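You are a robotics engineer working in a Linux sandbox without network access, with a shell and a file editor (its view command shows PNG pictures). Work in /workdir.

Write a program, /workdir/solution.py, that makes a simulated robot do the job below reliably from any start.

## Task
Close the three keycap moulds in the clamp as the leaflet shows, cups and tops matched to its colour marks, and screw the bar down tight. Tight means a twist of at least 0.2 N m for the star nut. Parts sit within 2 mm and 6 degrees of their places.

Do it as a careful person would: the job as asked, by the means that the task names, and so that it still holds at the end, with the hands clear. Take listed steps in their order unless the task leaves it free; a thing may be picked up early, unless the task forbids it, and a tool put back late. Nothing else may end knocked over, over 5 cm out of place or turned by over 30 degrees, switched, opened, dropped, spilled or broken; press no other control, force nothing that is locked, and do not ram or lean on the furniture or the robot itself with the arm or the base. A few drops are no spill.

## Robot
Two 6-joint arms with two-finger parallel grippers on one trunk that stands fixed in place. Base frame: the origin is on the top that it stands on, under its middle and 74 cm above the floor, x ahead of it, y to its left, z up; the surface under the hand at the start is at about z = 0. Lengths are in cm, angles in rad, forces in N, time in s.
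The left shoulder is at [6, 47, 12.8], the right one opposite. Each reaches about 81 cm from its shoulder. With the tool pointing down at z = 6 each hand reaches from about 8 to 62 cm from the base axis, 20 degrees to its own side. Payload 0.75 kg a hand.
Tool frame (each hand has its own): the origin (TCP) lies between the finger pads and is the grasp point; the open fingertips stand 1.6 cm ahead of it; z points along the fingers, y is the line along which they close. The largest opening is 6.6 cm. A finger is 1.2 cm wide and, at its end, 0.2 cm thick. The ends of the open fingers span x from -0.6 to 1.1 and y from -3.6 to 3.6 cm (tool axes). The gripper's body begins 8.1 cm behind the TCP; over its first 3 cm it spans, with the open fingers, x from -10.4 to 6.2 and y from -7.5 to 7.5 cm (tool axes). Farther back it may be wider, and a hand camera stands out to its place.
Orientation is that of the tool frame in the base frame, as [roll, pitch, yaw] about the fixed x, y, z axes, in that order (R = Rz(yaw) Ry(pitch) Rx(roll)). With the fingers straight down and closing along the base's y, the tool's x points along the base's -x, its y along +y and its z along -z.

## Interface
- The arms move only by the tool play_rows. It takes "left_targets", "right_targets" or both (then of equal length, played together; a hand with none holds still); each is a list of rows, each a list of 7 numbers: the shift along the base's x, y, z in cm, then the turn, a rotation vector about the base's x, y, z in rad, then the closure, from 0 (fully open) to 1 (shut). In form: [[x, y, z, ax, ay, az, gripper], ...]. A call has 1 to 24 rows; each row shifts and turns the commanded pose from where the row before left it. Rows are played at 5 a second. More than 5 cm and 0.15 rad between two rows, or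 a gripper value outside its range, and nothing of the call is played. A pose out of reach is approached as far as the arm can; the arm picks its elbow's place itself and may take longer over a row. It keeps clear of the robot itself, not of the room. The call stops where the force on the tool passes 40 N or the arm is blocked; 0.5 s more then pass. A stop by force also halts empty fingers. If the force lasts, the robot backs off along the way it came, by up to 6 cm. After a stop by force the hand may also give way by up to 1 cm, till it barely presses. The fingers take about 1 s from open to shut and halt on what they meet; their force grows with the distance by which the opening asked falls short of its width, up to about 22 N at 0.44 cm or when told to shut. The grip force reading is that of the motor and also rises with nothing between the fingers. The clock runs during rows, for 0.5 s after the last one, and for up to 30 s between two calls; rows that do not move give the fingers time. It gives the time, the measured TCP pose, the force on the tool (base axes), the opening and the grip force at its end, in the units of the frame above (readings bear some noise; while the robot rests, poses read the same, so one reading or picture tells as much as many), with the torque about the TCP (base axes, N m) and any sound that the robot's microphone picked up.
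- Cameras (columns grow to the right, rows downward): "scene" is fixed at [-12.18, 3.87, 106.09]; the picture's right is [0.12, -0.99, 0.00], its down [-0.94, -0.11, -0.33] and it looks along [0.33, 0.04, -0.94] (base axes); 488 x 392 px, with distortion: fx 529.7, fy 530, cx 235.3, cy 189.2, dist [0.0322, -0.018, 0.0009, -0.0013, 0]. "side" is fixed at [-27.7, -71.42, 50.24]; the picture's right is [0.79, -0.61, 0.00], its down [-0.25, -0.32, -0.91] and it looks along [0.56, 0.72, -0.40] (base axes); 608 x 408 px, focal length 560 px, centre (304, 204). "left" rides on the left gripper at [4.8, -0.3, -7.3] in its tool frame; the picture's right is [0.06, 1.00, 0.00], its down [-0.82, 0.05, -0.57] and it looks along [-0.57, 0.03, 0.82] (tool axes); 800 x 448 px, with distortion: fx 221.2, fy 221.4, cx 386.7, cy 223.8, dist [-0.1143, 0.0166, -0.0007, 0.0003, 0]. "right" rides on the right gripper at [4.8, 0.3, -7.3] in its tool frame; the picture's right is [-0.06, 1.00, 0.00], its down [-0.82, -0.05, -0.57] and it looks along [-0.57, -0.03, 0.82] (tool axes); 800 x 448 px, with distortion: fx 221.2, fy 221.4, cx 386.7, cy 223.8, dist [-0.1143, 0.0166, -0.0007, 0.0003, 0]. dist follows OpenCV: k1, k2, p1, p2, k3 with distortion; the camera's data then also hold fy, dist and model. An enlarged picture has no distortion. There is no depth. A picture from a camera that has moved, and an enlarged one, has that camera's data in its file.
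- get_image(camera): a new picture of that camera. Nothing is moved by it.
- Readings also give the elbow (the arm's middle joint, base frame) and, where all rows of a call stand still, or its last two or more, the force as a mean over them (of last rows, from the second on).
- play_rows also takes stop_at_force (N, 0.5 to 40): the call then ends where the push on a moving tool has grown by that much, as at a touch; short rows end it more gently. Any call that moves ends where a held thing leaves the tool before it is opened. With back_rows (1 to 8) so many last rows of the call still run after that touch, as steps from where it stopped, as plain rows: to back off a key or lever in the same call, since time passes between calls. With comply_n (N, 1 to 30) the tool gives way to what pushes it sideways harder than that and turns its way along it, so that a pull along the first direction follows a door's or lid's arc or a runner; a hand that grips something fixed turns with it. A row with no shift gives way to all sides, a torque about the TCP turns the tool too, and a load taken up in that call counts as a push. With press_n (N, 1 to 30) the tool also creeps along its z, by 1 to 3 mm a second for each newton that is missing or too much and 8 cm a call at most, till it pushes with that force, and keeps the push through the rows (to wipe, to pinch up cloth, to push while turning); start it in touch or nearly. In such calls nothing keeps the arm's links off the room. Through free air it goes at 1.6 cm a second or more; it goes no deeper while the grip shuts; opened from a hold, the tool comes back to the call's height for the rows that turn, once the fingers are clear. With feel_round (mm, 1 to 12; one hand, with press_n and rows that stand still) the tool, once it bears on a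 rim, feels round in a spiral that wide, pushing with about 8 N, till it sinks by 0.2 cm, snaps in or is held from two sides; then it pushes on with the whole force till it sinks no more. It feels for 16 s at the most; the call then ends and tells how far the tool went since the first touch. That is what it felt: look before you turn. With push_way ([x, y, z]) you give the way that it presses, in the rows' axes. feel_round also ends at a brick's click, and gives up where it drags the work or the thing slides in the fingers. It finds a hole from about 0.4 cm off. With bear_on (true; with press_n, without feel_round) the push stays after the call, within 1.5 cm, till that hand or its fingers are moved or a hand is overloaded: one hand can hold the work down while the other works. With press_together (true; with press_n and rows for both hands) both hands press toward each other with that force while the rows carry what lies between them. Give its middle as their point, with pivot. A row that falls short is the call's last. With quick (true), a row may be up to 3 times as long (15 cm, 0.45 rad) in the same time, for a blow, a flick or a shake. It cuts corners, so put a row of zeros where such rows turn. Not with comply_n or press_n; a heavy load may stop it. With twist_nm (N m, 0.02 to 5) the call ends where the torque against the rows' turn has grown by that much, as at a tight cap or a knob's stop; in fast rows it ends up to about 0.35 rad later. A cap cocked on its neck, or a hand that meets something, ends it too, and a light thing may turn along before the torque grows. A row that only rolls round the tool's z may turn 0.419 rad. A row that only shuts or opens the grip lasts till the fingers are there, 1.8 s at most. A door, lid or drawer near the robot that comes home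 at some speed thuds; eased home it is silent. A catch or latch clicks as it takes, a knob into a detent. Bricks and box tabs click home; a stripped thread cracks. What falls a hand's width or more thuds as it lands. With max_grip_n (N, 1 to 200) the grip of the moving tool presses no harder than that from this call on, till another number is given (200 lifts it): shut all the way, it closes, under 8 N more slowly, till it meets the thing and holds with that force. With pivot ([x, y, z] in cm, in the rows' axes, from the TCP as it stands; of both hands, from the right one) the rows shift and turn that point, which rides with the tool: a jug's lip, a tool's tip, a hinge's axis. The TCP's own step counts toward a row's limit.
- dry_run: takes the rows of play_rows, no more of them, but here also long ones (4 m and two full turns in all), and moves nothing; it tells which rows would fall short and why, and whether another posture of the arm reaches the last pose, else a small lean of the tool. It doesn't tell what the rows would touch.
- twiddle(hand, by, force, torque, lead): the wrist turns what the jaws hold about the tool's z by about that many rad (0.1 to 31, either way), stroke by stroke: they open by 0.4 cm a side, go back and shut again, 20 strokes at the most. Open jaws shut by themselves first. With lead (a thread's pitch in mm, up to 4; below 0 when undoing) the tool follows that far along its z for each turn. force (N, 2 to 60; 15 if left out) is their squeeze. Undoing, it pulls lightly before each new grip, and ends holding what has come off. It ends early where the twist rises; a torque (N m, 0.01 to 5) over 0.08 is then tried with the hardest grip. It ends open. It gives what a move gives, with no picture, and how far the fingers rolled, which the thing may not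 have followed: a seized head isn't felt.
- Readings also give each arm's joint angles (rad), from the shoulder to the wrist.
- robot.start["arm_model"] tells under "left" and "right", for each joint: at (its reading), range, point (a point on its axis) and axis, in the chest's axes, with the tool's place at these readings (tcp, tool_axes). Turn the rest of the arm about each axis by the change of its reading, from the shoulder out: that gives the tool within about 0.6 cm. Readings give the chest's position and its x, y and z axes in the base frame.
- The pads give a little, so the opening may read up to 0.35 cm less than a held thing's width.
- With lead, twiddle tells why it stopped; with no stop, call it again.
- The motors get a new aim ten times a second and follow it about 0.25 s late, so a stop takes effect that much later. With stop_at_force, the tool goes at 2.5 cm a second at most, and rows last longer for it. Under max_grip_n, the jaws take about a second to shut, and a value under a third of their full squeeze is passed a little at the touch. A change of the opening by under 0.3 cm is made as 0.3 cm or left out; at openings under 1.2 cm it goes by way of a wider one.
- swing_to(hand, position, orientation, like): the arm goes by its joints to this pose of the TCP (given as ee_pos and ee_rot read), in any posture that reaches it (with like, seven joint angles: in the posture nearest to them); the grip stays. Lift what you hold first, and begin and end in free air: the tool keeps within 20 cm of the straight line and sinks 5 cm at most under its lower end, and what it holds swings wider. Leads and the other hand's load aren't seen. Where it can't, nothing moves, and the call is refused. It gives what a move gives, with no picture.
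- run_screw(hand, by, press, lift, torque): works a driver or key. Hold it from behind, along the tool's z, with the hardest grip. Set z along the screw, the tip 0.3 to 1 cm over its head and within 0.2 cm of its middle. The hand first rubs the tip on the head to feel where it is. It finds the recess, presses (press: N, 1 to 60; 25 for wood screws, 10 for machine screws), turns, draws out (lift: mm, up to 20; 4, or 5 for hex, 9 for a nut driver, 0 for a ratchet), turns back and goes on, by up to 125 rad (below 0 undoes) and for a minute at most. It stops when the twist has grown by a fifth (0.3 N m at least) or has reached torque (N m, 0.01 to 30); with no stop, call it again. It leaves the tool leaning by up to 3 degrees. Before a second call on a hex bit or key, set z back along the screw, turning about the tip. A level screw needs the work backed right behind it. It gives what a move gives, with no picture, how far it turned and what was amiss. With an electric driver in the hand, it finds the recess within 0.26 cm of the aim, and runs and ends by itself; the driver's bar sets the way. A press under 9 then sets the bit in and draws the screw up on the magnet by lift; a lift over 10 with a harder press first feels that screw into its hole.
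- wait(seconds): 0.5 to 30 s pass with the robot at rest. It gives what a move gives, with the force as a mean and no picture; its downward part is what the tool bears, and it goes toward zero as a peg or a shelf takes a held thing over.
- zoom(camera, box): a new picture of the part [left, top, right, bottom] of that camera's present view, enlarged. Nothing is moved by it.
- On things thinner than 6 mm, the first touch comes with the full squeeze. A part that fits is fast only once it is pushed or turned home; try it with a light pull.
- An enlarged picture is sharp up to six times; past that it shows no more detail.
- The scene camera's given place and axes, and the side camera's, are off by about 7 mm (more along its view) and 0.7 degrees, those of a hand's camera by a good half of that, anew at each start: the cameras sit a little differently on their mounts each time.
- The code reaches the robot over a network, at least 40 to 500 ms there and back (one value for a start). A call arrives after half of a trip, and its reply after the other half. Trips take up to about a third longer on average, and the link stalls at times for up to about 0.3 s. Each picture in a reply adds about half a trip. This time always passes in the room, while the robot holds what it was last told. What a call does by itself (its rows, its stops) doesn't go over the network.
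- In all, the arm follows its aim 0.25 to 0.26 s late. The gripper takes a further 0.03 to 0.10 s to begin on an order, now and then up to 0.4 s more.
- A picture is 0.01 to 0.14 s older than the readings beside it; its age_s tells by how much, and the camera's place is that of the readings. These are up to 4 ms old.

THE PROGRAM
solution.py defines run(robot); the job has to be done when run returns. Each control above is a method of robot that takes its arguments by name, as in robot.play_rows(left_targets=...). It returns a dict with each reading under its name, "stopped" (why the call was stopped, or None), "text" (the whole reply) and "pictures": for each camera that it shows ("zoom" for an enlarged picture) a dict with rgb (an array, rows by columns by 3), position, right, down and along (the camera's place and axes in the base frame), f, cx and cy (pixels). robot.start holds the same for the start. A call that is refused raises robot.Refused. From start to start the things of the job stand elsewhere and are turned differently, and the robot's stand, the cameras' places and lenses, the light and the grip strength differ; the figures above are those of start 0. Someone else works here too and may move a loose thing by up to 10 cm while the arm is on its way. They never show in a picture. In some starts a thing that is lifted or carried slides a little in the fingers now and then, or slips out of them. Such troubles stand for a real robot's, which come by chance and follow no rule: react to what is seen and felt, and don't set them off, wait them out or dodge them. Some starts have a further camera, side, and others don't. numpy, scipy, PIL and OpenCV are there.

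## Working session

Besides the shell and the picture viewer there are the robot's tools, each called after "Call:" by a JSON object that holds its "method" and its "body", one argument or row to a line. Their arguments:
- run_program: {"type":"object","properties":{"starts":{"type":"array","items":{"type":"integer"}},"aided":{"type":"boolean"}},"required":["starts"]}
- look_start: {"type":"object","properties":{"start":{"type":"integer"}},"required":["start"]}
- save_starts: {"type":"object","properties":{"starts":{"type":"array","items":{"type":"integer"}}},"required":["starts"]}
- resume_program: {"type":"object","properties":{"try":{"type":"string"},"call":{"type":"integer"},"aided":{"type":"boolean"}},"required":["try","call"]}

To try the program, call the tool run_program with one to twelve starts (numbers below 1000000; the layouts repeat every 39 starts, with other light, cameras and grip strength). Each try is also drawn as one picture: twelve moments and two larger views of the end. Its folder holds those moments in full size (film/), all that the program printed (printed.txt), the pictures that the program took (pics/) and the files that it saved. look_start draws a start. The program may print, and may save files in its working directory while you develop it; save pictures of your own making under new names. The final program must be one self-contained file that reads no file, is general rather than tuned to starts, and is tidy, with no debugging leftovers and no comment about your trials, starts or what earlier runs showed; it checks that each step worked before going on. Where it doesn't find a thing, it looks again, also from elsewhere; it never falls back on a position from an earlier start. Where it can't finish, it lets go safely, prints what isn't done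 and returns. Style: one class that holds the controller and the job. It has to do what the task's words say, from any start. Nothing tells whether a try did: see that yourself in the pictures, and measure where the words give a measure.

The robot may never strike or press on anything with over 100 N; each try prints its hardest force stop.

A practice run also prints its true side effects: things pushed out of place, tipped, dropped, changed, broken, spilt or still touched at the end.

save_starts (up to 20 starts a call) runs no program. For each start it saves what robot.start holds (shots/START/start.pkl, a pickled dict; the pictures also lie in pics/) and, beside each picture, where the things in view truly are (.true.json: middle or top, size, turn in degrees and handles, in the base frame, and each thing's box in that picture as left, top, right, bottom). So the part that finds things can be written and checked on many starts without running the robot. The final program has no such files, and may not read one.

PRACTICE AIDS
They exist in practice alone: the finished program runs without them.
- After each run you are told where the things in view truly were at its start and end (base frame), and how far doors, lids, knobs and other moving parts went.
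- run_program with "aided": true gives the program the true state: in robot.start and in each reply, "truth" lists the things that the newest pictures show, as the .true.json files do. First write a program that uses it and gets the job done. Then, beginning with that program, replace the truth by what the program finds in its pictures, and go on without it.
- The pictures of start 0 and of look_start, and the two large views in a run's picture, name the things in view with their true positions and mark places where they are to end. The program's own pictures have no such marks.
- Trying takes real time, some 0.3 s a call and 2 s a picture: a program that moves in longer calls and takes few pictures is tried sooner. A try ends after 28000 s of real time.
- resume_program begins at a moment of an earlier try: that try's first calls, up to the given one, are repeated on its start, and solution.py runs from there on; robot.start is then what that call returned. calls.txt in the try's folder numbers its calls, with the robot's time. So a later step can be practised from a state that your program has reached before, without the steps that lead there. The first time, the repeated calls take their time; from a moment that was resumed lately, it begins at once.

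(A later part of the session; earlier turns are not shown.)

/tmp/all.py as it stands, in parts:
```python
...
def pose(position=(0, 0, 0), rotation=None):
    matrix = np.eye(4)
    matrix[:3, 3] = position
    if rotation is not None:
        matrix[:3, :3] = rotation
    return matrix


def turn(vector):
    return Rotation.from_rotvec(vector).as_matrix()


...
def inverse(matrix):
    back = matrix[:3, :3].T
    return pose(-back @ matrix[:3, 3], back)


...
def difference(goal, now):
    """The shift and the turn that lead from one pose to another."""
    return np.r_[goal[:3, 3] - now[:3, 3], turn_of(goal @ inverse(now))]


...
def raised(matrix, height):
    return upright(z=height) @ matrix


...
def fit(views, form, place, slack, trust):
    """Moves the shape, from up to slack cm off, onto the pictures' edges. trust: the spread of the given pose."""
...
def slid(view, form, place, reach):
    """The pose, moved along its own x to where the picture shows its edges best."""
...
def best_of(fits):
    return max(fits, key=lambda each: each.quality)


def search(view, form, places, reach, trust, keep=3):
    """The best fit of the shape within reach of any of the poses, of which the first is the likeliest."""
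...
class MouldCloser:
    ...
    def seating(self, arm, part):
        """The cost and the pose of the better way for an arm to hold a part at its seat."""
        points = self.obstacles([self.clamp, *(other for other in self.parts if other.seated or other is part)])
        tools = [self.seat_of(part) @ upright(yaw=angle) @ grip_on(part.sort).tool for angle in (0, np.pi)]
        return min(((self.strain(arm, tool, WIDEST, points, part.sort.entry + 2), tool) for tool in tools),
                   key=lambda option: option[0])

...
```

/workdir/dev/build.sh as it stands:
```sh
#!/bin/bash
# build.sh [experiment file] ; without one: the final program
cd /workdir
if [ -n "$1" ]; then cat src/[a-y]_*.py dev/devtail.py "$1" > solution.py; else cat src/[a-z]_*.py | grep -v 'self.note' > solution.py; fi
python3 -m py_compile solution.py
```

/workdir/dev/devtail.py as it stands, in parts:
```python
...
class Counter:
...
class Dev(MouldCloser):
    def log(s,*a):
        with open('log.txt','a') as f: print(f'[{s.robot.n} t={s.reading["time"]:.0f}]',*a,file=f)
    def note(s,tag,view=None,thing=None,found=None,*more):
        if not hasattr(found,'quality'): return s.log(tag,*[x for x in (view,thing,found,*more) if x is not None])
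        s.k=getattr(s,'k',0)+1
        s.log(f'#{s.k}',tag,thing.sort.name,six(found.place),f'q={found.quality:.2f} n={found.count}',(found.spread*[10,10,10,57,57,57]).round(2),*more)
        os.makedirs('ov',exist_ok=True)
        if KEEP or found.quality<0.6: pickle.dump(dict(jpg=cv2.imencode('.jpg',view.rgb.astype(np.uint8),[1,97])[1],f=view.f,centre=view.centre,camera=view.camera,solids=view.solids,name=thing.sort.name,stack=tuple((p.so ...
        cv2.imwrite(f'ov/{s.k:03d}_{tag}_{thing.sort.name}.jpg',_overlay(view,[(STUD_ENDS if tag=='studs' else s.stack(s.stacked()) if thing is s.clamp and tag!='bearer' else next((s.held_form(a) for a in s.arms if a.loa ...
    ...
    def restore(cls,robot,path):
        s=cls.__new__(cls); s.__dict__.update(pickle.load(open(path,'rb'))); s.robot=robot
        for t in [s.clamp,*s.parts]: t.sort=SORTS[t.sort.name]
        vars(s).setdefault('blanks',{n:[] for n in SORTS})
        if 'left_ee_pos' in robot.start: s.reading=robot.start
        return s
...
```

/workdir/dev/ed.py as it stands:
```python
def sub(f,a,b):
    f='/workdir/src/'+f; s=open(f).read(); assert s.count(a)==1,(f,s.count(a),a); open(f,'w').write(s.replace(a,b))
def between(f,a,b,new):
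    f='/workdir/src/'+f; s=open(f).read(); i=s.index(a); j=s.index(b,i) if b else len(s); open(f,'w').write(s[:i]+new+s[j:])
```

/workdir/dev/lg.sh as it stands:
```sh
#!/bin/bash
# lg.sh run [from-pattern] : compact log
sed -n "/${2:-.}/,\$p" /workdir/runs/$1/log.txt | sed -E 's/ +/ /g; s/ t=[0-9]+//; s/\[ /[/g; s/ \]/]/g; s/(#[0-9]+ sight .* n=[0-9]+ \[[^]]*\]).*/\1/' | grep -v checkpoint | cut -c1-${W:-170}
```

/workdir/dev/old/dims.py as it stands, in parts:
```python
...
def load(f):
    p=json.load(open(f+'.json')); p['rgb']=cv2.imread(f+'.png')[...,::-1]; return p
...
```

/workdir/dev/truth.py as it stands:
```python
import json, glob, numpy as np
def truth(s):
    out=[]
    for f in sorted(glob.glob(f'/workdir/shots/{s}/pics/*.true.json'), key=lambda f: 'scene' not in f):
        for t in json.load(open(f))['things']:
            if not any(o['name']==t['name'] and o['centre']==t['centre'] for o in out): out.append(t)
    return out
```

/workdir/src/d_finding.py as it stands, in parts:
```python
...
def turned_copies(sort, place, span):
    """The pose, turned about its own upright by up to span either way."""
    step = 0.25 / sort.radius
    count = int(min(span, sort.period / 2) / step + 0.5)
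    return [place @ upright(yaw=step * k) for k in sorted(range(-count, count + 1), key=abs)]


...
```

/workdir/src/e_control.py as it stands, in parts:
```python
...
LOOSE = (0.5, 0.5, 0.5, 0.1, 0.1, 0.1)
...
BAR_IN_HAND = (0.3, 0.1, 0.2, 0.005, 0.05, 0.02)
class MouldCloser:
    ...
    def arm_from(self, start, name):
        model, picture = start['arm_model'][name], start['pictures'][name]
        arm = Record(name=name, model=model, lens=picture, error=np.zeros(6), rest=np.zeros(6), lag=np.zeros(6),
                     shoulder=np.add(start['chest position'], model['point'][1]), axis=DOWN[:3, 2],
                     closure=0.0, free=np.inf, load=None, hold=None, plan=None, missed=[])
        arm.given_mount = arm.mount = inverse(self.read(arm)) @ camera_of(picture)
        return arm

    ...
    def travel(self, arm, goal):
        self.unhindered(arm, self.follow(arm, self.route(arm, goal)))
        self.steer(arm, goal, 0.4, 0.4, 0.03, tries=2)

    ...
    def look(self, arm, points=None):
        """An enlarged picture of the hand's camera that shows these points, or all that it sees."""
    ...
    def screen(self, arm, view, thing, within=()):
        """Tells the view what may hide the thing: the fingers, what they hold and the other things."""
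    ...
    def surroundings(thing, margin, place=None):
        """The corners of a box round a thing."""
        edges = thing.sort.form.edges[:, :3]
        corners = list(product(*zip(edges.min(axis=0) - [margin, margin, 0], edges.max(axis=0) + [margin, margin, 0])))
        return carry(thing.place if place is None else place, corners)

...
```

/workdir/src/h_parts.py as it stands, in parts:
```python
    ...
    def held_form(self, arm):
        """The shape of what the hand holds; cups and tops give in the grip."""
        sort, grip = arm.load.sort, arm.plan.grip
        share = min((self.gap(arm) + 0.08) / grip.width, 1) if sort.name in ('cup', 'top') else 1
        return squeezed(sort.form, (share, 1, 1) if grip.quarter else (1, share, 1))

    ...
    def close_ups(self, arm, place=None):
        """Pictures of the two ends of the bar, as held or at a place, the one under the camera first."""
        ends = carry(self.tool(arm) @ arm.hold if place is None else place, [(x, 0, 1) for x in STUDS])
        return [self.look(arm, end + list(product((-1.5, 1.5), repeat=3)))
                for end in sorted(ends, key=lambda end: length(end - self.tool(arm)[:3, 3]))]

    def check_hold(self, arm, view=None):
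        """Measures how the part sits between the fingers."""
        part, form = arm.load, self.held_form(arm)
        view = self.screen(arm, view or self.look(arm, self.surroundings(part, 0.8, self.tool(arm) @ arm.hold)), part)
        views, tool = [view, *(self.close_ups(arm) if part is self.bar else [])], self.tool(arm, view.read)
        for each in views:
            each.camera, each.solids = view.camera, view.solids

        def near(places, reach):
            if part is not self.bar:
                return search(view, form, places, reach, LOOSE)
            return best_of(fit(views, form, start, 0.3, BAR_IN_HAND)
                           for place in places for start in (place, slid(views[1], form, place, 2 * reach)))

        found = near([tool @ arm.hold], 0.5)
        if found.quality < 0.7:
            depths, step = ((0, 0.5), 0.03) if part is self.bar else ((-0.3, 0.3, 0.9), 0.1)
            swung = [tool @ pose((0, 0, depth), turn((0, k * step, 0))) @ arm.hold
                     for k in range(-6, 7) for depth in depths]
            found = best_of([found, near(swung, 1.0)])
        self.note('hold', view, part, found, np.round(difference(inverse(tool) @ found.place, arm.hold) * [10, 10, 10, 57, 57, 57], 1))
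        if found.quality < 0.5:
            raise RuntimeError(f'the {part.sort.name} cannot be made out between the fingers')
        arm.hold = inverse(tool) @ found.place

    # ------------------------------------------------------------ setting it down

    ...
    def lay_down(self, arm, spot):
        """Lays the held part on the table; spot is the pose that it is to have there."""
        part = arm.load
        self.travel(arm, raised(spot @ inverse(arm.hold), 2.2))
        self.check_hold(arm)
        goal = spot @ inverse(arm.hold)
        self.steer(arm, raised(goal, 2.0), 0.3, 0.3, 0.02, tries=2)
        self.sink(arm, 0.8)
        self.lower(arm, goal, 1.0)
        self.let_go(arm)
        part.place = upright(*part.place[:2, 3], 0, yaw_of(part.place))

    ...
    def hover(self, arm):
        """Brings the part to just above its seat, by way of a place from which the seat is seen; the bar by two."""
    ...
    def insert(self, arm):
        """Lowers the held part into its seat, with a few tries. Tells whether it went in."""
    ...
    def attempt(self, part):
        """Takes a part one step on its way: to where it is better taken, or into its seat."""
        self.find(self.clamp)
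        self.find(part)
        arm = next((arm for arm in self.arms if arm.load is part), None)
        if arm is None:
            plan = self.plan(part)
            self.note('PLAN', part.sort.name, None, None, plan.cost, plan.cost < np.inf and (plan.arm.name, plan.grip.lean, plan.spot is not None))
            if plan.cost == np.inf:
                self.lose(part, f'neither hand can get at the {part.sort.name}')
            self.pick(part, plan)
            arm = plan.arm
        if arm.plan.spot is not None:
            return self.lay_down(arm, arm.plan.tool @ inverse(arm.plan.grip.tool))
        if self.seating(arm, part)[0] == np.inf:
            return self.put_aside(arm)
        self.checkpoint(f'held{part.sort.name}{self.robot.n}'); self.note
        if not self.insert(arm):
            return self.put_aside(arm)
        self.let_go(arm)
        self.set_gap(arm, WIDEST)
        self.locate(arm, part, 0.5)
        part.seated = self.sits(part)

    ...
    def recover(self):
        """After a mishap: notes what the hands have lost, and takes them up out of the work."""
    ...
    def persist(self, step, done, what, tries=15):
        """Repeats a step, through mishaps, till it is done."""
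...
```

View /tmp/a.png

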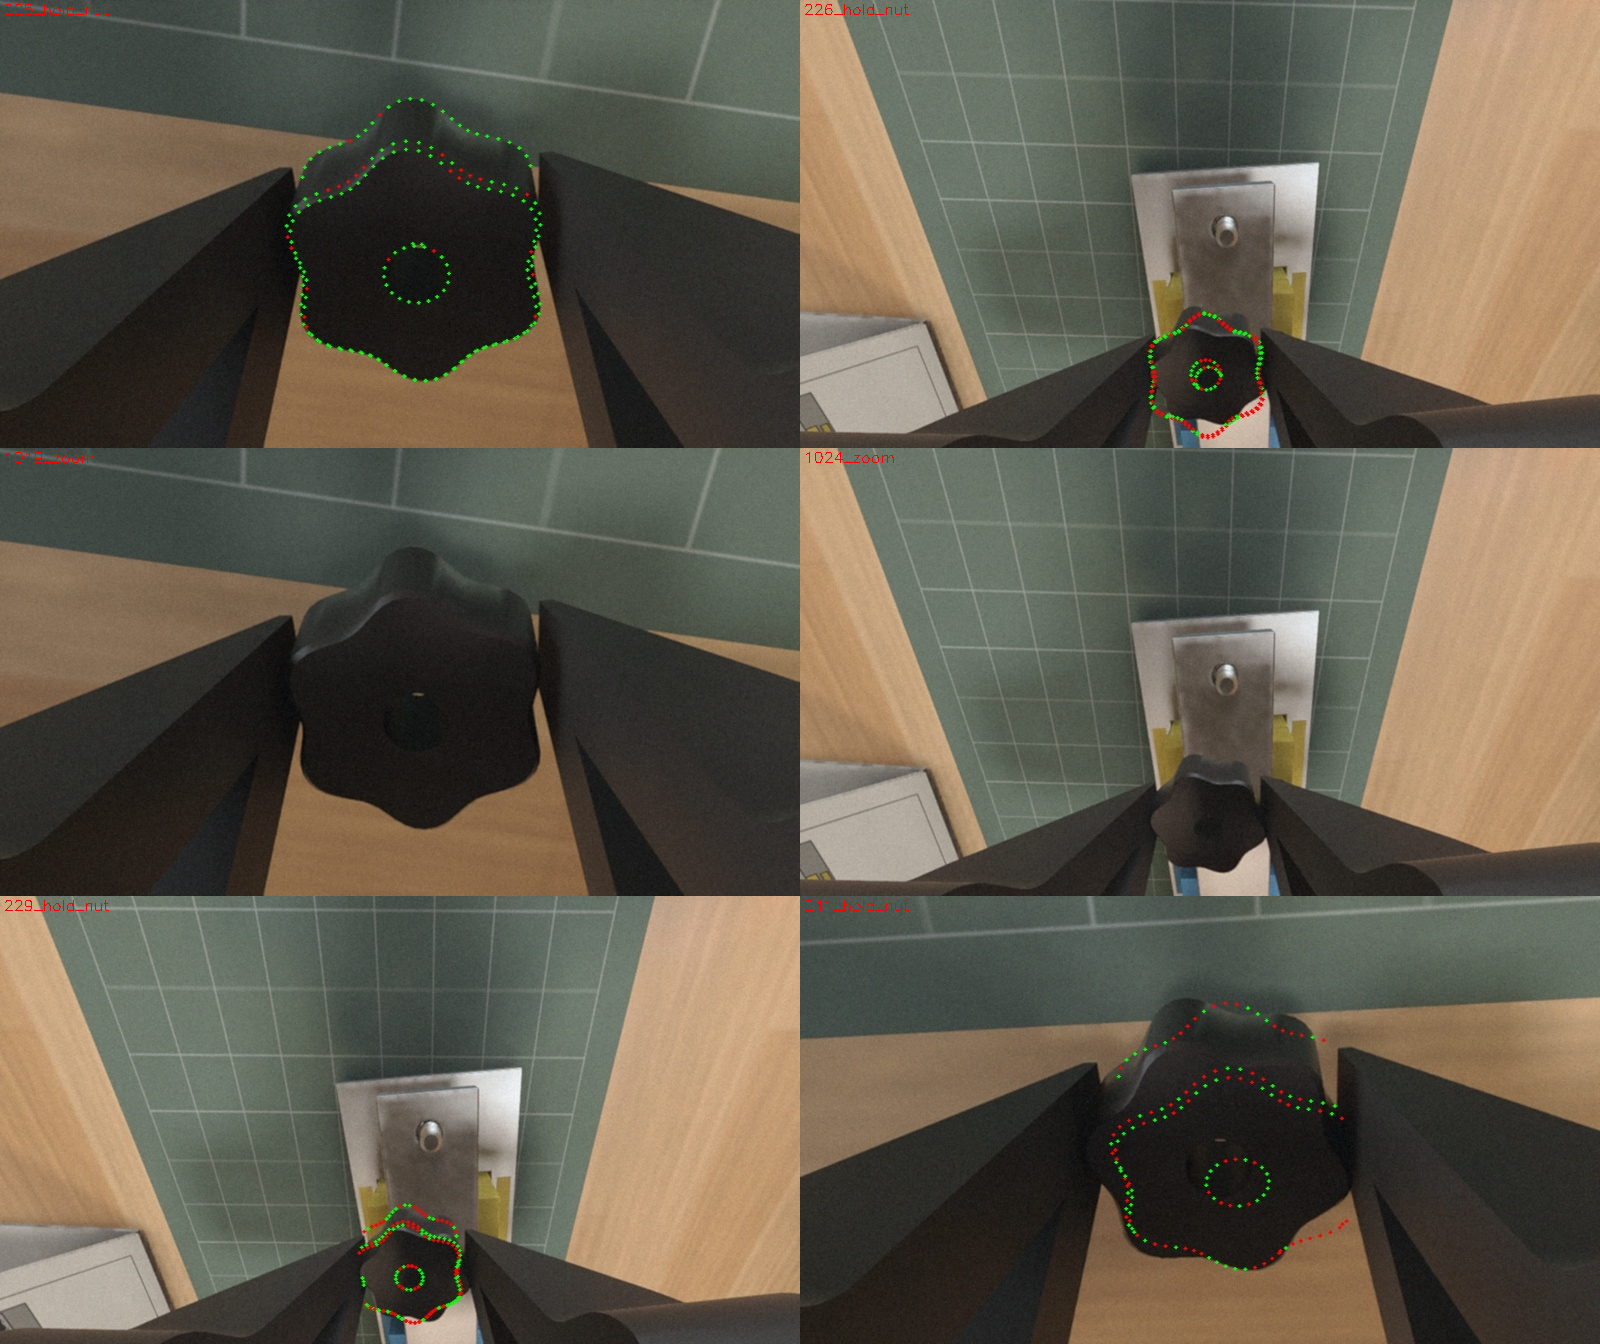

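```bash
cd /workdir && cat > /tmp/t4.py <<'EOF'
import re,glob,numpy as np,collections
Q=collections.defaultdict(list)
for L in sorted(glob.glob('/workdir/runs/0[56][0279]_*/log.txt')):
    r=L.split('/')[-2]
    if r[:3] not in('057','059','060','062'): continue
    k=0
    for l in open(L):
        m=re.match(r'\[(\d+) t.* hold (\w+) \[[^]]*\] q=([\d.]+) n=\d+ \[[^]]*\] \[([^]]*)\]',l)
        if not m: continue
        d=np.array(m[4].split(),float)
        if r!='062_start100': Q[m[2]].append((float(m[3]),r[9:]))
        if (np.linalg.norm(d[:3])>2.5 or np.linalg.norm(d[3:])>5) and k<3: k+=1; print(r,m[1],m[2],m[3],d)
for k,v in Q.items(): print(k,len(v),sorted(v)[:8])
EOF
python3 /tmp/t4.py
```

```text
057_start56 49 cup 0.79 [-0.4 -0.2  5.   0.5 -1.4  0. ]
057_start56 539 bar 0.81 [-0.  -0.1  3.  -0.   4.2  0.1]
057_start59 133 cup 0.73 [-0.3  0.7 -3.4 -0.   0.7 -0.2]
057_start59 483 top 0.78 [-0.6 -0.1  3.4  0.4 -3.  -0.2]
057_start60 103 cup 0.82 [-0.2  0.   5.1 -0.2 -1.1  0. ]
057_start62 592 bar 0.78 [ 0.4  0.   3.3  0.   4.  -0. ]
057_start63 594 bar 0.80 [ 1.1  0.4  4.8  0.   4.6 -0.5]
057_start63 627 bar 0.81 [1.2 0.2 3.8 0.  4.5 0. ]
057_start63 632 bar 0.85 [ 3.  -0.2  7.8 -0.   9.2 -0. ]
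057_start64 86 cup 0.84 [ 3.4  2.4  0.4  0.3  0.7 -0.2]
057_start64 89 cup 0.84 [-0.7  0.2  2.6 -0.7 -2.7  0. ]
059_start114 218 cup 0.83 [ 1.1  0.1  5.2 -0.4  0.6 -0. ]
059_start114 721 bar 0.82 [ 0.9  0.3  4.6  0.   5.  -0.4]
059_start114 729 bar 0.81 [ 1.  -0.  -2.6 -0.  -1.  -0. ]
059_start66 295 core 0.82 [ 0.1 -0.2  2.6  0.6 -0.1 -0.1]
059_start66 333 core 0.89 [-1.8 -0.5  1.7  1.1 -2.   0.4]
059_start67 257 core 0.81 [-0.   0.1  3.  -0.3 -0.4 -0.2]
059_start67 565 bar 0.87 [ 0.6 -0.1  3.8  0.   4.4  0.2]
059_start71 400 top 0.83 [-2.2  1.9  0.7  0.  -0.7  0.4]
059_start73 327 core 0.85 [ 0.3  0.1  2.7 -0.3  0.2 -0.2]
059_start73 577 top 0.86 [-0.2 -0.   2.5  0.5 -0.1  0.6]
060_start115 142 cup 0.76 [-0.2 -0.2  2.9  0.4 -0.6 -0.1]
060_start77 85 cup 0.81 [-0.5  0.1  4.9 -0.2 -2.  -0.1]
060_start78 96 cup 0.78 [-0.3  0.2  4.9 -0.7 -0.6  0. ]
060_start78 231 core 0.80 [-0.  -0.1  3.   0.4  0.1 -0. ]
060_start78 437 top 0.87 [ 0.3 -0.   4.6  0.2 -0.1  0.1]
060_start79 47 cup 0.83 [ 0.1  0.7  4.4 -0.2 -0.5 -0.4]
060_start79 92 cup 0.79 [-1.4  2.2  1.  -0.4 -0.5 -1. ]
060_start79 575 bar 0.73 [-0.2  0.2 -3.  -0.  -3.6 -0.2]
062_start100 317 core 0.81 [ 0.3  0.1  2.9 -0.1  0.2  0.3]
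062_start100 968 nut 0.44 [ -4.   -0.4  -5.5   0.6 -34.8   1.3]
062_start100 970 nut 0.43 [-10.3   0.8  -6.2   0.6 -33.7  -2. ]
062_start101 442 top 0.85 [-1.8  0.1  2.7  0.1 -3.1 -0.1]
062_start105 55 cup 0.81 [-0.3 -0.   2.8  0.2 -0.2 -0.1]
062_start128 599 nut 0.84 [-0.3  0.1  0.9 -0.6 -0.2  7.6]
062_start95 366 top 0.83 [0.2 0.  5.2 0.  0.  0.1]
062_start98 209 cup 0.82 [ 0.1 -0.   3.2  0.1  0.3  0. ]
062_start98 391 top 0.83 [-0.2  0.1  4.7 -0.2  0.5 -0. ]
062_start98 486 top 0.83 [-0.4 -0.1  6.8  0.1 -0.7 -0.2]
cup 534 [(0.68, '81'), (0.69, '115'), (0.69, '73'), (0.7, '72'), (0.7, '81'), (0.71, '115'), (0.71, '128'), (0.71, '67')]
core 452 [(0.71, '66'), (0.73, '76'), (0.75, '77'), (0.76, '128'), (0.76, '138'), (0.76, '61'), (0.77, '115'), (0.77, '128')]
top 497 [(0.66, '64'), (0.69, '115'), (0.69, '59'), (0.69, '59'), (0.69, '77'), (0.7, '101'), (0.7, '58'), (0.7, '59')]
bar 293 [(0.67, '66'), (0.69, '79'), (0.7, '105'), (0.7, '59'), (0.7, '79'), (0.7, '84'), (0.71, '104'), (0.71, '59')]
nut 286 [(0.72, '61'), (0.74, '72'), (0.75, '115'), (0.75, '64'), (0.75, '72'), (0.75, '72'), (0.76, '64'), (0.76, '77')]
```

```bash
cd /workdir && python3 - <<'EOF'
import sys; sys.path.insert(0,'dev')
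from ed import *
between('h_parts.py','    def check_hold(self, arm, view=None):','    # ------------------------------------------------------------ setting it down','''    def see_hold(self, arm, view=None):
        """Measures how the part sits between the fingers, and notes whether it could be made out."""
        part, form = arm.load, self.held_form(arm)
        view = self.screen(arm, view or self.look(arm, self.surroundings(part, 0.8, self.tool(arm) @ arm.hold)), part)
        views, tool = [view, *(self.close_ups(arm) if part is self.bar else [])], self.tool(arm, view.read)
        for each in views:
            each.camera, each.solids = view.camera, view.solids

        def near(places, reach):
            if part is self.bar:
                return best_of(fit(views, form, start, 0.3, BAR_IN_HAND)
                               for place in places for start in (place, slid(views[1], form, place, 2 * reach)))
            if part.sort.name == 'nut':
                places = [each for place in places for each in turned_copies(part.sort, place, 1)]
            return search(view, form, places, reach, LOOSE)

        found = near([tool @ arm.hold], 0.5)
        if found.quality < 0.7:
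            depths, step = ((0, 0.5), 0.03) if part is self.bar else ((-0.3, 0.3, 0.9), 0.1)
            swung = [tool @ pose((0, 0, depth), turn((0, k * step, 0))) @ arm.hold
                     for k in range(-6, 7) for depth in depths]
            found = best_of([found, near(swung, 1.0)])
        self.note('hold', view, part, found, np.round(difference(inverse(tool) @ found.place, arm.hold) * [10, 10, 10, 57, 57, 57], 1))
        arm.sure = found.quality > 0.57
        if arm.sure:
            arm.hold = inverse(tool) @ found.place

    def check_hold(self, arm, view=None):
        self.see_hold(arm, view)
        if not arm.sure:
            raise RuntimeError(f'the {arm.load.sort.name} cannot be made out between the fingers')

''')
sub('h_parts.py','''        self.travel(arm, raised(spot @ inverse(arm.hold), 2.2))
        self.check_hold(arm)''','''        self.travel(arm, raised(spot @ inverse(arm.hold), 2.2))
        self.see_hold(arm)''')
sub('h_parts.py',"        if self.seating(arm, part)[0] == np.inf:\n","        if not arm.sure or self.seating(arm, part)[0] == np.inf:\n")
sub('e_control.py',"load=None, hold=None, plan=None, missed=[])","load=None, hold=None, sure=True, plan=None, missed=[])")
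EOF
ls runs/062_start100 | grep ck_ | tail -8; grep checkpoint runs/062_start100/log.txt | tail -20 | head -8
cat > dev/x32.py <<'EOF'
def run(robot):
    s=Dev.restore(Counter(robot),'/workdir/runs/062_start100/ck_heldnut964.pkl'); s.robot.n=964
    for a in s.arms: a.sure=True
    arm=next(a for a in s.arms if a.load); part=arm.load
    s.hover(arm); s.log('HOVERED',arm.sure)
    arm.sure=False; s.recover()
    s.persist(lambda: s.attempt(part), lambda: part.seated, 'seating')
    s.log('END',part.seated)
EOF
dev/build.sh dev/x32.py; dev/lg.sh 062_start100 | grep -E "PLAN|SEATED|MISHAP" | head -40 | cut -c1-70
```

```text
ck_heldnut998.pkl
ck_heldtop446.pkl
ck_heldtop541.pkl
ck_heldtop591.pkl
ck_heldtop664.pkl
ck_top572.pkl
ck_top608.pkl
ck_top690.pkl
[664 t=814] checkpoint heldtop664
[690 t=842] checkpoint top690
[713 t=864] checkpoint heldbar713
[890 t=998] checkpoint heldbar890
[943 t=1041] checkpoint bar943
[964 t=1069] checkpoint heldnut964
[968 t=1075] checkpoint heldnut968
[971 t=1078] checkpoint heldnut971
[26] PLAN cup 0.4181299930326956 ('left', 0, False)
[70] SEATED cup
[70] PLAN cup 0.7169128560719468 ('left', 0, False)
[151] SEATED cup
[151] PLAN cup 3.275516836699384 ('left', 0.35, True)
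[181] PLAN cup 0.11375091662092363 ('left', 0, False)
[217] SEATED cup
[217] PLAN core 0.8709991947854965 ('right', 0, False)
[262] SEATED core
[262] PLAN core 7.214347730640929 ('right', -0.7, True)
[295] PLAN core 0.056813537505576675 ('left', 0, False)
[344] SEATED core
[344] PLAN core 5.755258004881882 ('right', -0.7, True)
[379] PLAN core 0.06441194660004541 ('left', 0, False)
[428] SEATED core
[428] PLAN top 0.17764939496078203 ('left', 0, False)
[526] PLAN top 0.17021656171831143 ('left', 0, False)
[572] SEATED top
[572] PLAN top 1.1588837124012243 ('left', 0, False)
[608] SEATED top
[608] PLAN top 0.8938822965849642 ('right', 0, True)
[642] PLAN top 0.22692112766915065 ('left', 0, False)
[690] SEATED top
[690] PLAN bar 0.11212799763854764 ('left', 0, False)
[871] PLAN bar 0.1220922646549716 ('left', 0, False)
[943] SEATED bar
[943] PLAN nut 0.13120037638995743 ('right', 0, False)
[968] MISHAP the nut cannot be made out between the fingers
[970] MISHAP the nut cannot be made out between the fingers
[974] MISHAP the nut cannot be made out between the fingers
[977] MISHAP the nut cannot be made out between the fingers
[980] MISHAP the nut cannot be made out between the fingers
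[983] MISHAP the nut cannot be made out between the fingers
[987] MISHAP the nut cannot be made out between the fingers
[991] MISHAP the nut cannot be made out between the fingers
[994] MISHAP the nut cannot be made out between the fingers
[997] MISHAP the nut cannot be made out between the fingers
[1001] MISHAP the nut cannot be made out between the fingers
[1006] MISHAP the nut cannot be made out between the fingers
[1010] MISHAP the nut cannot be made out between the fingers
```

Call:
{"method": "resume_program", "body": {
  "try": "062_start100",
  "call": 964
}}

```text
start 100: the program ran to its end; ended at 1136 s after 56 calls; force stops 0; side effects: none; picture: runs/063_start100/film.png
truly, at the start (base frame, cm): mould clamp middle [23.5, 10.6, 3.5], turned -85.0 degrees; mould cup middle [33.4, 27.9, 1.4], turned -54.0 degrees; mould cup middle [22.0, 40.1, 1.4], turned 7.0 degrees; mould cup middle [2.8, 13.5, 1.4], turned 152.0 degrees; stem core middle [27.0, -4.7, 1.2], turned -108.0 degrees; stem core middle [7.6, -0.4, 1.2], turned -7.0 degrees; stem core middle [43.6, 0.9, 1.2], turned 138.0 degrees; mould top middle [14.1, 6.7, 0.8], turned 5.0 degrees; mould top middle [16.5, -6.2, 0.8], turned 100.0 degrees; mould top middle [26.0, -17.9, 0.8], turned 105.0 degrees; pressure bar middle [32.4, 9.7, 0.5], turned -91.0 degrees; star nut middle [12.3, 34.4, 0.7], turned -141.0 degrees; star nut middle [37.0, -5.0, 0.7], turned -169.0 degrees; mould leaflet middle [49.2, 26.5, 13.3], turned -92.0 degrees; green t-shirt middle [69.6, -20.0, 0.2], its own corners (two of the hem, then the upper outer ends) [[87.9, -6.5, 0.2], [87.8, -33.4, 0.5], [60.9, -40.9, 0.3], [60.9, 0.9, 0.3]], the middle of its top edge [53.6, -20.0, 0.2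], 100% lying open
truly, at the end (base frame, cm): mould clamp middle [23.5, 10.6, 3.5], turned -85.0 degrees; mould cup middle [23.5, 10.5, 2.2], turned 95.0 degrees; mould cup middle [24.0, 4.6, 2.2], turned -86.0 degrees; mould cup middle [23.0, 16.5, 2.2], turned 95.0 degrees; stem core middle [24.0, 4.6, 3.1], turned 94.0 degrees; stem core middle [23.5, 10.6, 3.1], turned -85.0 degrees; stem core middle [23.0, 16.5, 3.1], turned -175.0 degrees; mould top middle [24.0, 4.6, 3.8], turned -85.0 degrees; mould top middle [23.1, 16.5, 3.8], turned 95.0 degrees; mould top middle [23.5, 10.5, 3.8], turned 95.0 degrees; pressure bar middle [23.5, 10.6, 5.1], turned -85.0 degrees; star nut middle [12.3, 34.4, 0.7], turned -141.0 degrees; star nut middle [24.3, 0.4, 6.8], turned -86.0 degrees; pad switch middle [19.8, 55.1, 0.8], turned -94.0 degrees; pad switch middle [24.6, 59.9, 0.8], turned -92.0 degrees; pad switch middle [19.8, 59.9, 0.8], turned -86.0 degrees
```

```bash
cd /workdir && dev/lg.sh 063_start100 | grep -E "hold|PLAN|END|HOV|MIS" | cut -c1-150; dev/lg.sh 062_start100 | awk -F'[][]' '$2>=428 && $2<=526' | grep -vE "lower" | cut -c1-150 | head -34;  dev/lg.sh 062_start100 | awk -F'[][]' '$2>=690 && $2<=943' | grep -E "ENDS|hovering|studs|on clamp|PLAN" | cut -c1-150
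```

```text
[968] #226 hold nut [24.65 2.55 9.12 -0.49 -0.27 100.03] q=0.79 n=190 [0.24 0.37 0.48 0.85 1.28 1.01] [-0.1 -0.1 0.6 0.4 0.5 -5.5]
[971] HOVERED True
[975] #229 hold nut [37.92 -6.02 2.03 -0.38 -0.34 0.16] q=0.80 n=190 [0.14 0.11 0.21 0.56 0.39 0.45] [0.1 -0. -0.3 0.2 -0.6 -0.1]
[985] PLAN nut 0.13631497350231642 ('right', 0, False)
[1000] #232 hold nut [38.03 -5.89 2.75 -0.4 0.12 0.49] q=0.81 n=193 [0.14 0.1 0.2 0.5 0.36 0.41] [-0.1 0.3 -0.1 -0.1 -0.3 -0.]
[1003] #233 hold nut [24.14 2.33 8.96 -0.06 0.29 93.8] q=0.79 n=193 [0.22 0.39 0.5 0.9 1.13 1.] [-0.1 -0. 0.3 -0. 0.4 0.5]
[1007] #236 hold nut [24.18 0.08 7.76 -0.27 0.42 94.12] q=0.78 n=191 [0.17 0.29 0.37 0.68 0.87 0.76] [0.2 0. -0.3 -0.1 0.1 -0.2]
[1020] END True
[428] #96 sight clamp [23.83 10.6 0.02 -0.01 0.01 94.54] q=0.74 n=371 [0.11 0.12 0.2 0.14 0.13 0.1]
[428] #97 on clamp core [23.38 16.57 2.03 0.12 -0.49 94.89] q=0.82 n=228 [0.16 0.26 0.57 0.48 0.5 0.51] REL [-0.02 0.01 0.03 -0.26 -0.41 0.37]
[428] SEATED core
[428] PLAN top 0.17764939496078203 ('left', 0, False)
[432] #98 sight top [14.42 6.62 -0.09 -0.65 0.01 4.91] q=0.88 n=273 [0.14 0.19 0.37 0.83 0.41 0.27]
[438] #99 sight top [14.37 6.69 0. 0.35 0.19 4.63] q=0.82 n=279 [0.09 0.1 0.19 0.47 0.25 0.2]
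[443] at grip [1. 0.1 -0.2 -0.5 -0.1 0.2] [0.4 -3.6 -2.1 -0.07 0.01 -0.06]
[444] gap 4.56 32.2
[446] #100 hold top [14.38 6.83 2.96 0.61 0.11 4.55] q=0.83 n=256 [0.09 0.08 0.14 0.37 0.24 0.2] [-1.2 0. -0.3 0. -0.3 0.2]
[449] #101 hold top [24.48 4.29 7.26 -0.46 -0.52 -85.54] q=0.86 n=256 [0.11 0.12 0.18 0.35 0.51 0.28] [-0.1 0.1 -0.1 -0.2 -0.4 -0.1]
[449] #102 sight clamp [23.77 10.58 -0.03 -1.46 0.89 95.1] q=0.76 n=240 [0.21 0.15 0.4 0.45 0.33 0.26]
[449] #103 bearer cup [24.29 4.85 0.8 0.02 0.13 -85.05] q=0.66 n=107 [0.18 0.13 0.2 0.17 0.17 0.46] [-0.01 0.02 0. -0. -0. -0.15]
[453] #104 hold top [24.32 4.94 5.38 0.44 0.38 -84.86] q=0.85 n=256 [0.1 0.12 0.17 0.34 0.47 0.26] [0.1 -0. -0.1 0.1 0.2 0.]
[453] #105 sight clamp [23.73 10.65 -0. -0.02 -0.06 94.92] q=0.58 n=171 [0.18 0.13 0.45 0.35 0.33 0.2]
[454] hovering 0 [0. 0.3 -16.6 -0.1 0. 0.2] [-0.8 -1.3 1.5 0.07 -0.01 0.06] 2.1
[463] #106 hold top [24.3 4.96 5.56 0.3 0.68 -85.18] q=0.81 n=256 [0.08 0.1 0.14 0.25 0.36 0.19] [0. -0. 0. 0.1 -0.1 0.]
[465] #107 hold top [24.33 4.79 6.93 -0.06 -0.3 -85.] q=0.85 n=256 [0.1 0.11 0.17 0.37 0.49 0.27] [-0.1 0. 0.1 -0.2 0. -0.1]
[465] #108 sight clamp [23.74 10.67 -0.08 -0.32 1.74 94.52] q=0.69 n=219 [0.2 0.17 0.59 0.69 0.43 0.28]
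[465] #109 bearer cup [24.36 4.93 0.8 0.02 0.12 -85.31] q=0.58 n=84 [0.22 0.14 0.2 0.17 0.17 0.46] [-0.02 -0.04 -0. 0. -0. 0.32]
[469] #110 hold top [24.3 5.01 5.09 0.13 0.48 -85.42] q=0.82 n=256 [0.11 0.12 0.18 0.36 0.49 0.26] [0. 0. 0. 0. 0.2 0.1]
[469] #111 sight clamp [23.81 10.73 0. 0.05 -0.09 94.41] q=0.59 n=180 [0.19 0.12 0.5 0.35 0.34 0.19]
[473] hovering 1 [0.5 -0.3 -16.3 0. -0.2 0.2] [1.3 -2.5 -1.9 0.1 -0.01 0.04] 2.3
[481] #112 hold top [24.24 5.23 5.6 -0.16 0.21 -85.62] q=0.80 n=256 [0.08 0.1 0.14 0.27 0.37 0.21] [-0. -0. -0.1 0.1 -0.2 -0.]
[483] #113 hold top [24.42 4.8 6.95 -0.04 0.1 -85.3] q=0.87 n=256 [0.1 0.11 0.17 0.34 0.48 0.25] [-0. 0. 0. -0.1 -0. -0.]
[483] #114 sight clamp [23.86 10.89 -0.12 -0.48 0.67 94.57] q=0.69 n=227 [0.22 0.13 0.44 0.45 0.39 0.27]
[483] #115 bearer cup [24.37 5.04 0.8 0.03 0.13 -85.29] q=0.60 n=90 [0.2 0.13 0.2 0.17 0.17 0.46] [0.02 -0. 0. 0. 0. -0.05]
[487] #116 hold top [24.63 4.78 5.26 0.02 -0.58 -85.24] q=0.82 n=256 [0.12 0.12 0.19 0.41 0.55 0.29] [0. 0. 0. -0.1 0.3 -0.]
[487] #117 sight clamp [23.82 10.89 -0.02 -0.04 -0.02 94.46] q=0.54 n=216 [0.21 0.15 0.47 0.32 0.35 0.24]
[491] hovering 2 [-0.5 0.3 -15.6 0.2 0. -0.1] [3.9 -8.1 -1. 0.09 0.02 0.07] 2.7
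[498] #118 hold top [24.31 5.03 5.68 -0.18 0.65 -85.22] q=0.81 n=256 [0.08 0.09 0.14 0.28 0.37 0.2] [-0. -0.1 -0. 0.3 -0.2 0.]
[500] #119 hold top [24.49 4.97 6.91 0.19 -0.18 -85.32] q=0.84 n=256 [0.11 0.11 0.18 0.36 0.5 0.26] [-0. 0.1 0.1 -0.3 0.1 0.]
[500] #120 sight clamp [23.91 10.98 -0.16 -0.16 0.48 93.97] q=0.61 n=224 [0.22 0.17 0.52 0.56 0.43 0.3]
[500] #121 bearer cup [24.38 5.07 0.8 0.03 0.13 -85.48] q=0.59 n=86 [0.22 0.14 0.2 0.17 0.17 0.47] [0. 0.01 -0. -0. -0. 0.41]
[504] #122 hold top [24.44 4.79 5.39 0.27 -0.08 -85.65] q=0.83 n=256 [0.11 0.12 0.18 0.39 0.53 0.27] [0. 0. -0. -0.1 0.1 -0.1]
[690] #162 on clamp top [23.98 10.63 2.92 -1.8 -1.37 94.81] q=0.86 n=236 [0.21 0.19 0.3 0.51 0.95 0.33] REL [0.07 -0. -0.09 -1.96 0.34 0.45]
[690] PLAN bar 0.11212799763854764 ('left', 0, False)
[720] #168 studs clamp [23.9 10.63 0. -0.05 0.02 94.81] q=0.55 n=122 [0.2 0.15 0.18 0.14 0.17 0.06] [0.03 0.06 0. -0.02 0.05 -0.01]
[720] #169 studs clamp [23.9 10.63 0. -0.05 0.02 94.81] q=0.55 n=122 [0.2 0.15 0.18 0.14 0.17 0.06] [0.03 0.06 0. -0.02 0.05 -0.01]
[726] #172 studs clamp [23.96 10.62 0. -0.02 0. 94.64] q=0.74 n=110 [0.21 0.13 0.17 0.12 0.17 0.05] [0.02 0.07 0. -0.01 0.02 0.05]
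[726] #173 studs clamp [23.96 10.62 0. -0.02 0. 94.64] q=0.74 n=110 [0.21 0.13 0.17 0.12 0.17 0.05] [0.02 0.07 0. -0.01 0.02 0.05]
[739] hovering 0 [0.9 -1.3 -28.4 -0.4 -0.1 0.1] [-4.2 6.3 -2.9 -0.02 -0.02 -0.01] 0.4
[746] ENDS [-2.2 0.2 22.8 -2.2 -0. 24.5]
[758] #178 studs clamp [23.88 10.63 0.01 -0.07 0.06 94.76] q=0.57 n=121 [0.21 0.14 0.17 0.12 0.17 0.05] [0.01 0.05 0.01 -0. 0.08 -0.05]
[758] #179 studs clamp [23.88 10.63 0.01 -0.07 0.06 94.76] q=0.57 n=121 [0.21 0.14 0.17 0.12 0.17 0.05] [0.01 0.05 0.01 -0. 0.08 -0.05]
[764] #182 studs clamp [24. 10.59 0. -0.01 -0. 94.45] q=0.63 n=104 [0.22 0.17 0.17 0.12 0.17 0.06] [-0.01 0.06 0. -0.01 0.01 -0.17]
[764] #183 studs clamp [24. 10.59 0. -0.01 -0. 94.45] q=0.63 n=104 [0.22 0.17 0.17 0.12 0.17 0.06] [-0.01 0.06 0. -0.01 0.01 -0.17]
[777] hovering 1 [0.4 -0.7 -27.2 -0.3 -0.1 0.] [-2. 5. -1.8 0. -0.01 -0.05] 0.4
[782] ENDS [-1.2 0.2 22.9 -1.2 -0.3 24.3]
[794] #188 studs clamp [23.88 10.66 -0. -0. -0.01 95.06] q=0.53 n=118 [0.2 0.16 0.18 0.14 0.17 0.05] [0.04 0.07 -0. -0. -0. 0.28]
[794] #189 studs clamp [23.88 10.66 -0. -0. -0.01 95.06] q=0.53 n=118 [0.2 0.16 0.18 0.14 0.17 0.05] [0.04 0.07 -0. -0. -0. 0.28]
[801] #192 studs clamp [23.94 10.61 0. -0.06 0.03 94.58] q=0.71 n=116 [0.21 0.16 0.17 0.12 0.16 0.05] [0. 0.09 0. -0.02 0.06 -0.05]
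[801] #193 studs clamp [23.94 10.61 0. -0.06 0.03 94.58] q=0.71 n=116 [0.21 0.16 0.17 0.12 0.16 0.05] [0. 0.09 0. -0.02 0.06 -0.05]
[805] hovering 2 [-0.1 0.3 -27.3 0.1 -0.1 -0.2] [0.2 1.5 1. 0.01 -0.01 -0.06] 0.6
[813] ENDS [-0.4 -1.5 21.1 -0.8 -0. 9.9]
[825] #198 studs clamp [23.9 10.62 0. -0.04 0.02 94.8] q=0.57 n=127 [0.2 0.15 0.18 0.14 0.17 0.05] [0.02 0.04 0. -0.01 0.04 0.]
[825] #199 studs clamp [23.9 10.62 0. -0.04 0.02 94.8] q=0.57 n=127 [0.2 0.15 0.18 0.14 0.17 0.05] [0.02 0.04 0. -0.01 0.04 0.]
[832] #202 studs clamp [23.95 10.64 -0. 0. -0.01 94.62] q=0.75 n=118 [0.2 0.12 0.17 0.12 0.16 0.05] [0.01 0.07 -0. -0.01 -0.01 0.03]
[832] #203 studs clamp [23.95 10.64 -0. 0. -0.01 94.62] q=0.75 n=118 [0.2 0.12 0.17 0.12 0.16 0.05] [0.01 0.07 -0. -0.01 -0.01 0.03]
[844] hovering 3 [0.3 0.4 -28.1 -0.1 -0.1 0.1] [1. 0.4 -5.2 0.1 0.08 -0.04] 0.9
[850] ENDS [-1.4 -1.1 23. -1.4 -0.8 23.7]
[871] PLAN bar 0.1220922646549716 ('left', 0, False)
[897] #212 studs clamp [23.89 10.65 0. -0.01 0. 94.77] q=0.53 n=129 [0.2 0.15 0.18 0.14 0.17 0.05] [0.03 0.06 0. -0. 0.01 -0.01]
[897] #213 studs clamp [23.89 10.65 0. -0.01 0. 94.77] q=0.53 n=129 [0.2 0.15 0.18 0.14 0.17 0.05] [0.03 0.06 0. -0. 0.01 -0.01]
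[903] #216 studs clamp [23.93 10.64 0. 0.01 0. 94.52] q=0.77 n=124 [0.2 0.11 0.17 0.12 0.16 0.05] [0.01 0.05 0. 0.01 -0. -0.16]
[903] #217 studs clamp [23.93 10.64 0. 0.01 0. 94.52] q=0.77 n=124 [0.2 0.11 0.17 0.12 0.16 0.05] [0.01 0.05 0. 0.01 -0. -0.16]
[916] hovering 0 [0.9 -0.7 -26.7 -0.3 -0.2 0.] [0. 0.3 -1.7 0.02 0. -0.03] 0.5
[924] ENDS [0.1 0.3 17.4 0.1 -0.1 12.8]
[932] ENDS [-0.1 1. 3.8 -0.2 0.6 -2.5]
[938] ENDS [-0.4 1.1 1.1 -0.5 0.2 -2.6]
[943] #222 on clamp bar [23.95 10.55 4.76 0.38 -0.85 94.59] q=0.90 n=243 [0.39 0.22 0.65 0.48 2.67 0.11] REL [0.02 0. 0.16 -0.32 -0.76 -0.02]
[943] ENDS [0.2 0. 0.3 0.2 -0. 3.]
[943] PLAN nut 0.13120037638995743 ('right', 0, False)
```

```bash
cd /workdir && cat dev/stats.py | head -40; python3 dev/stats.py runs/062_* 2>&1 | tail -30
```

```text
from truth import *
import collections
names=collections.Counter()
for s in range(39):
    T=truth(s)
    for t in T: names[t['name']]+=1
    g=lambda n:[(t['centre'][0],t['centre'][1],int(t['yaw'])) for t in T if t['name']==n]
    print(s,'clamp',g('mould clamp'),'bar',g('pressure bar'),'leaf',g('mould leaflet'))
    print('   cup',g('mould cup'),'core',g('stem core'))
    print('   top',g('mould top'),'nut',g('star nut'))
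print(names)
sz=collections.Counter()
for s in range(39):
    for t in truth(s):
        if 'size' in t: sz[(t['name'],tuple(t['size']),t['tilt'],tuple(t['foot_top_z']))]+=1
for k in sorted(sz): print(k,sz[k])
33 clamp [(20.3, -19.9, 164)] bar [(33.5, 0.0, -90)] leaf [(49.1, 19.4, -90)]
   cup [(12.8, 14.0, -86), (18.2, 30.3, -3), (33.2, 21.8, -48)] core [(27.9, -8.4, -166), (17.3, -36.6, 25), (39.7, -26.5, -126)]
   top [(44.8, -6.6, 96), (20.6, 6.6, 99), (47.8, -23.7, -82)] nut [(21.8, -8.8, 22), (28.7, 2.4, 84)]
34 clamp [(26.3, 10.5, -91)] bar [(34.2, 7.8, -90)] leaf [(48.6, 28.9, -91)]
   cup [(41.0, 0.2, 129), (15.7, 15.2, -64), (5.0, 23.0, 123)] core [(24.1, 27.9, -180), (18.2, 2.3, -57), (37.7, -12.1, -72)]
   top [(20.5, -10.7, -25), (12.1, -11.7, -116), (47.2, -14.8, 44)] nut [(26.7, 35.3, 140), (30.0, -18.5, -143)]
35 clamp [(22.0, -14.0, -90)] bar [(42.0, -37.5, 91)] leaf [(48.4, 15.0, -92)]
   cup [(27.1, 2.6, -94), (11.8, -6.9, -36), (16.7, 21.2, 100)] core [(30.0, -12.3, 67), (38.4, -13.3, 17), (13.2, 14.3, -129)]
   top [(22.3, -37.7, 77), (29.5, -30.5, -14), (3.9, -14.3, -104)] nut [(24.3, 12.8, 24), (29.4, -22.6, -166)]
36 clamp [(17.7, -22.6, 148)] bar [(30.6, 10.3, -107)] leaf [(52.3, 25.9, -88)]
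   cup [(20.4, 20.3, -164), (34.4, 36.5, -179), (25.7, 31.4, -73)] core [(7.5, 20.4, 93), (12.6, 2.4, -86), (11.2, -6.1, -72)]
   top [(19.3, 6.5, -113), (18.8, -9.3, -10), (44.7, -8.0, -41)] nut [(19.4, 30.6, -165), (25.1, -6.0, -150)]
37 clamp [(22.9, -1.2, -98)] bar [(33.6, 1.1, -96)] leaf [(53.5, 15.7, -93)]
   cup [(6.9, 17.4, 29), (28.4, 32.4, -168), (25.5, 18.1, -72)] core [(11.7, -7.8, -104), (10.8, -33.4, 9), (32.9, 16.1, 99)]
   top [(21.3, -19.1, 141), (40.6, -20.8, -176), (11.4, 1.1, 94)] nut [(18.2, 18.0, -36), (10.7, -27.9, -49)]
38 clamp [(25.0, -1.0, -89)] bar [(33.1, -4.3, -90)] leaf [(51.7, 16.4, -82)]
   cup [(9.3, 8.3, 146), (23.5, 16.7, 55), (25.9, 24.1, 60)] core [(14.4, 24.7, 180), (17.2, -14.6, -7), (35.1, 17.7, 54)]
   top [(26.4, -24.5, 125), (14.8, -4.8, -150), (38.1, -21.4, -167)] nut [(35.8, 36.9, 104), (31.5, -31.5, -167)]
Counter({'mould cup': 117, 'stem core': 117, 'mould top': 117, 'star nut': 78, 'mould clamp': 39, 'pressure bar': 39, 'mould leaflet': 36, 'volume knob': 30, 'pad keycap': 27, 'green t-shirt': 8, 'folded green t-shirt': 2})
('folded green t-shirt', (16.3, 17.8, 2.0), 0, (-0.2, 2.2)) 1
('folded green t-shirt', (16.3, 17.8, 2.0), 0, (2.0, 4.0)) 1
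('mould clamp', (23.0, 7.0, 7.0), 0, (0.0, 7.0)) 39
('mould cup', (3.6, 4.8, 2.8), 0, (0.0, 2.8)) 117
('mould leaflet', (42.0, 19.3, 26.5), 0, (0.0, 26.5)) 36
('mould top', (3.6, 4.8, 1.6), 0, (0.0, 1.6)) 117
('pad keycap', (1.8, 1.8, 1.2), 0, (0.0, 1.2)) 27
('pressure bar', (22.6, 3.0, 1.0), 0, (0.0, 1.0)) 39
('star nut', (2.8, 2.8, 1.3), 0, (0.0, 1.3)) 78
('stem core', (2.4, 2.4, 2.3), 0, (0.0, 2.3)) 117
('volume knob', (1.9, 1.9, 1.6), 0, (0.0, 1.6)) 30
```

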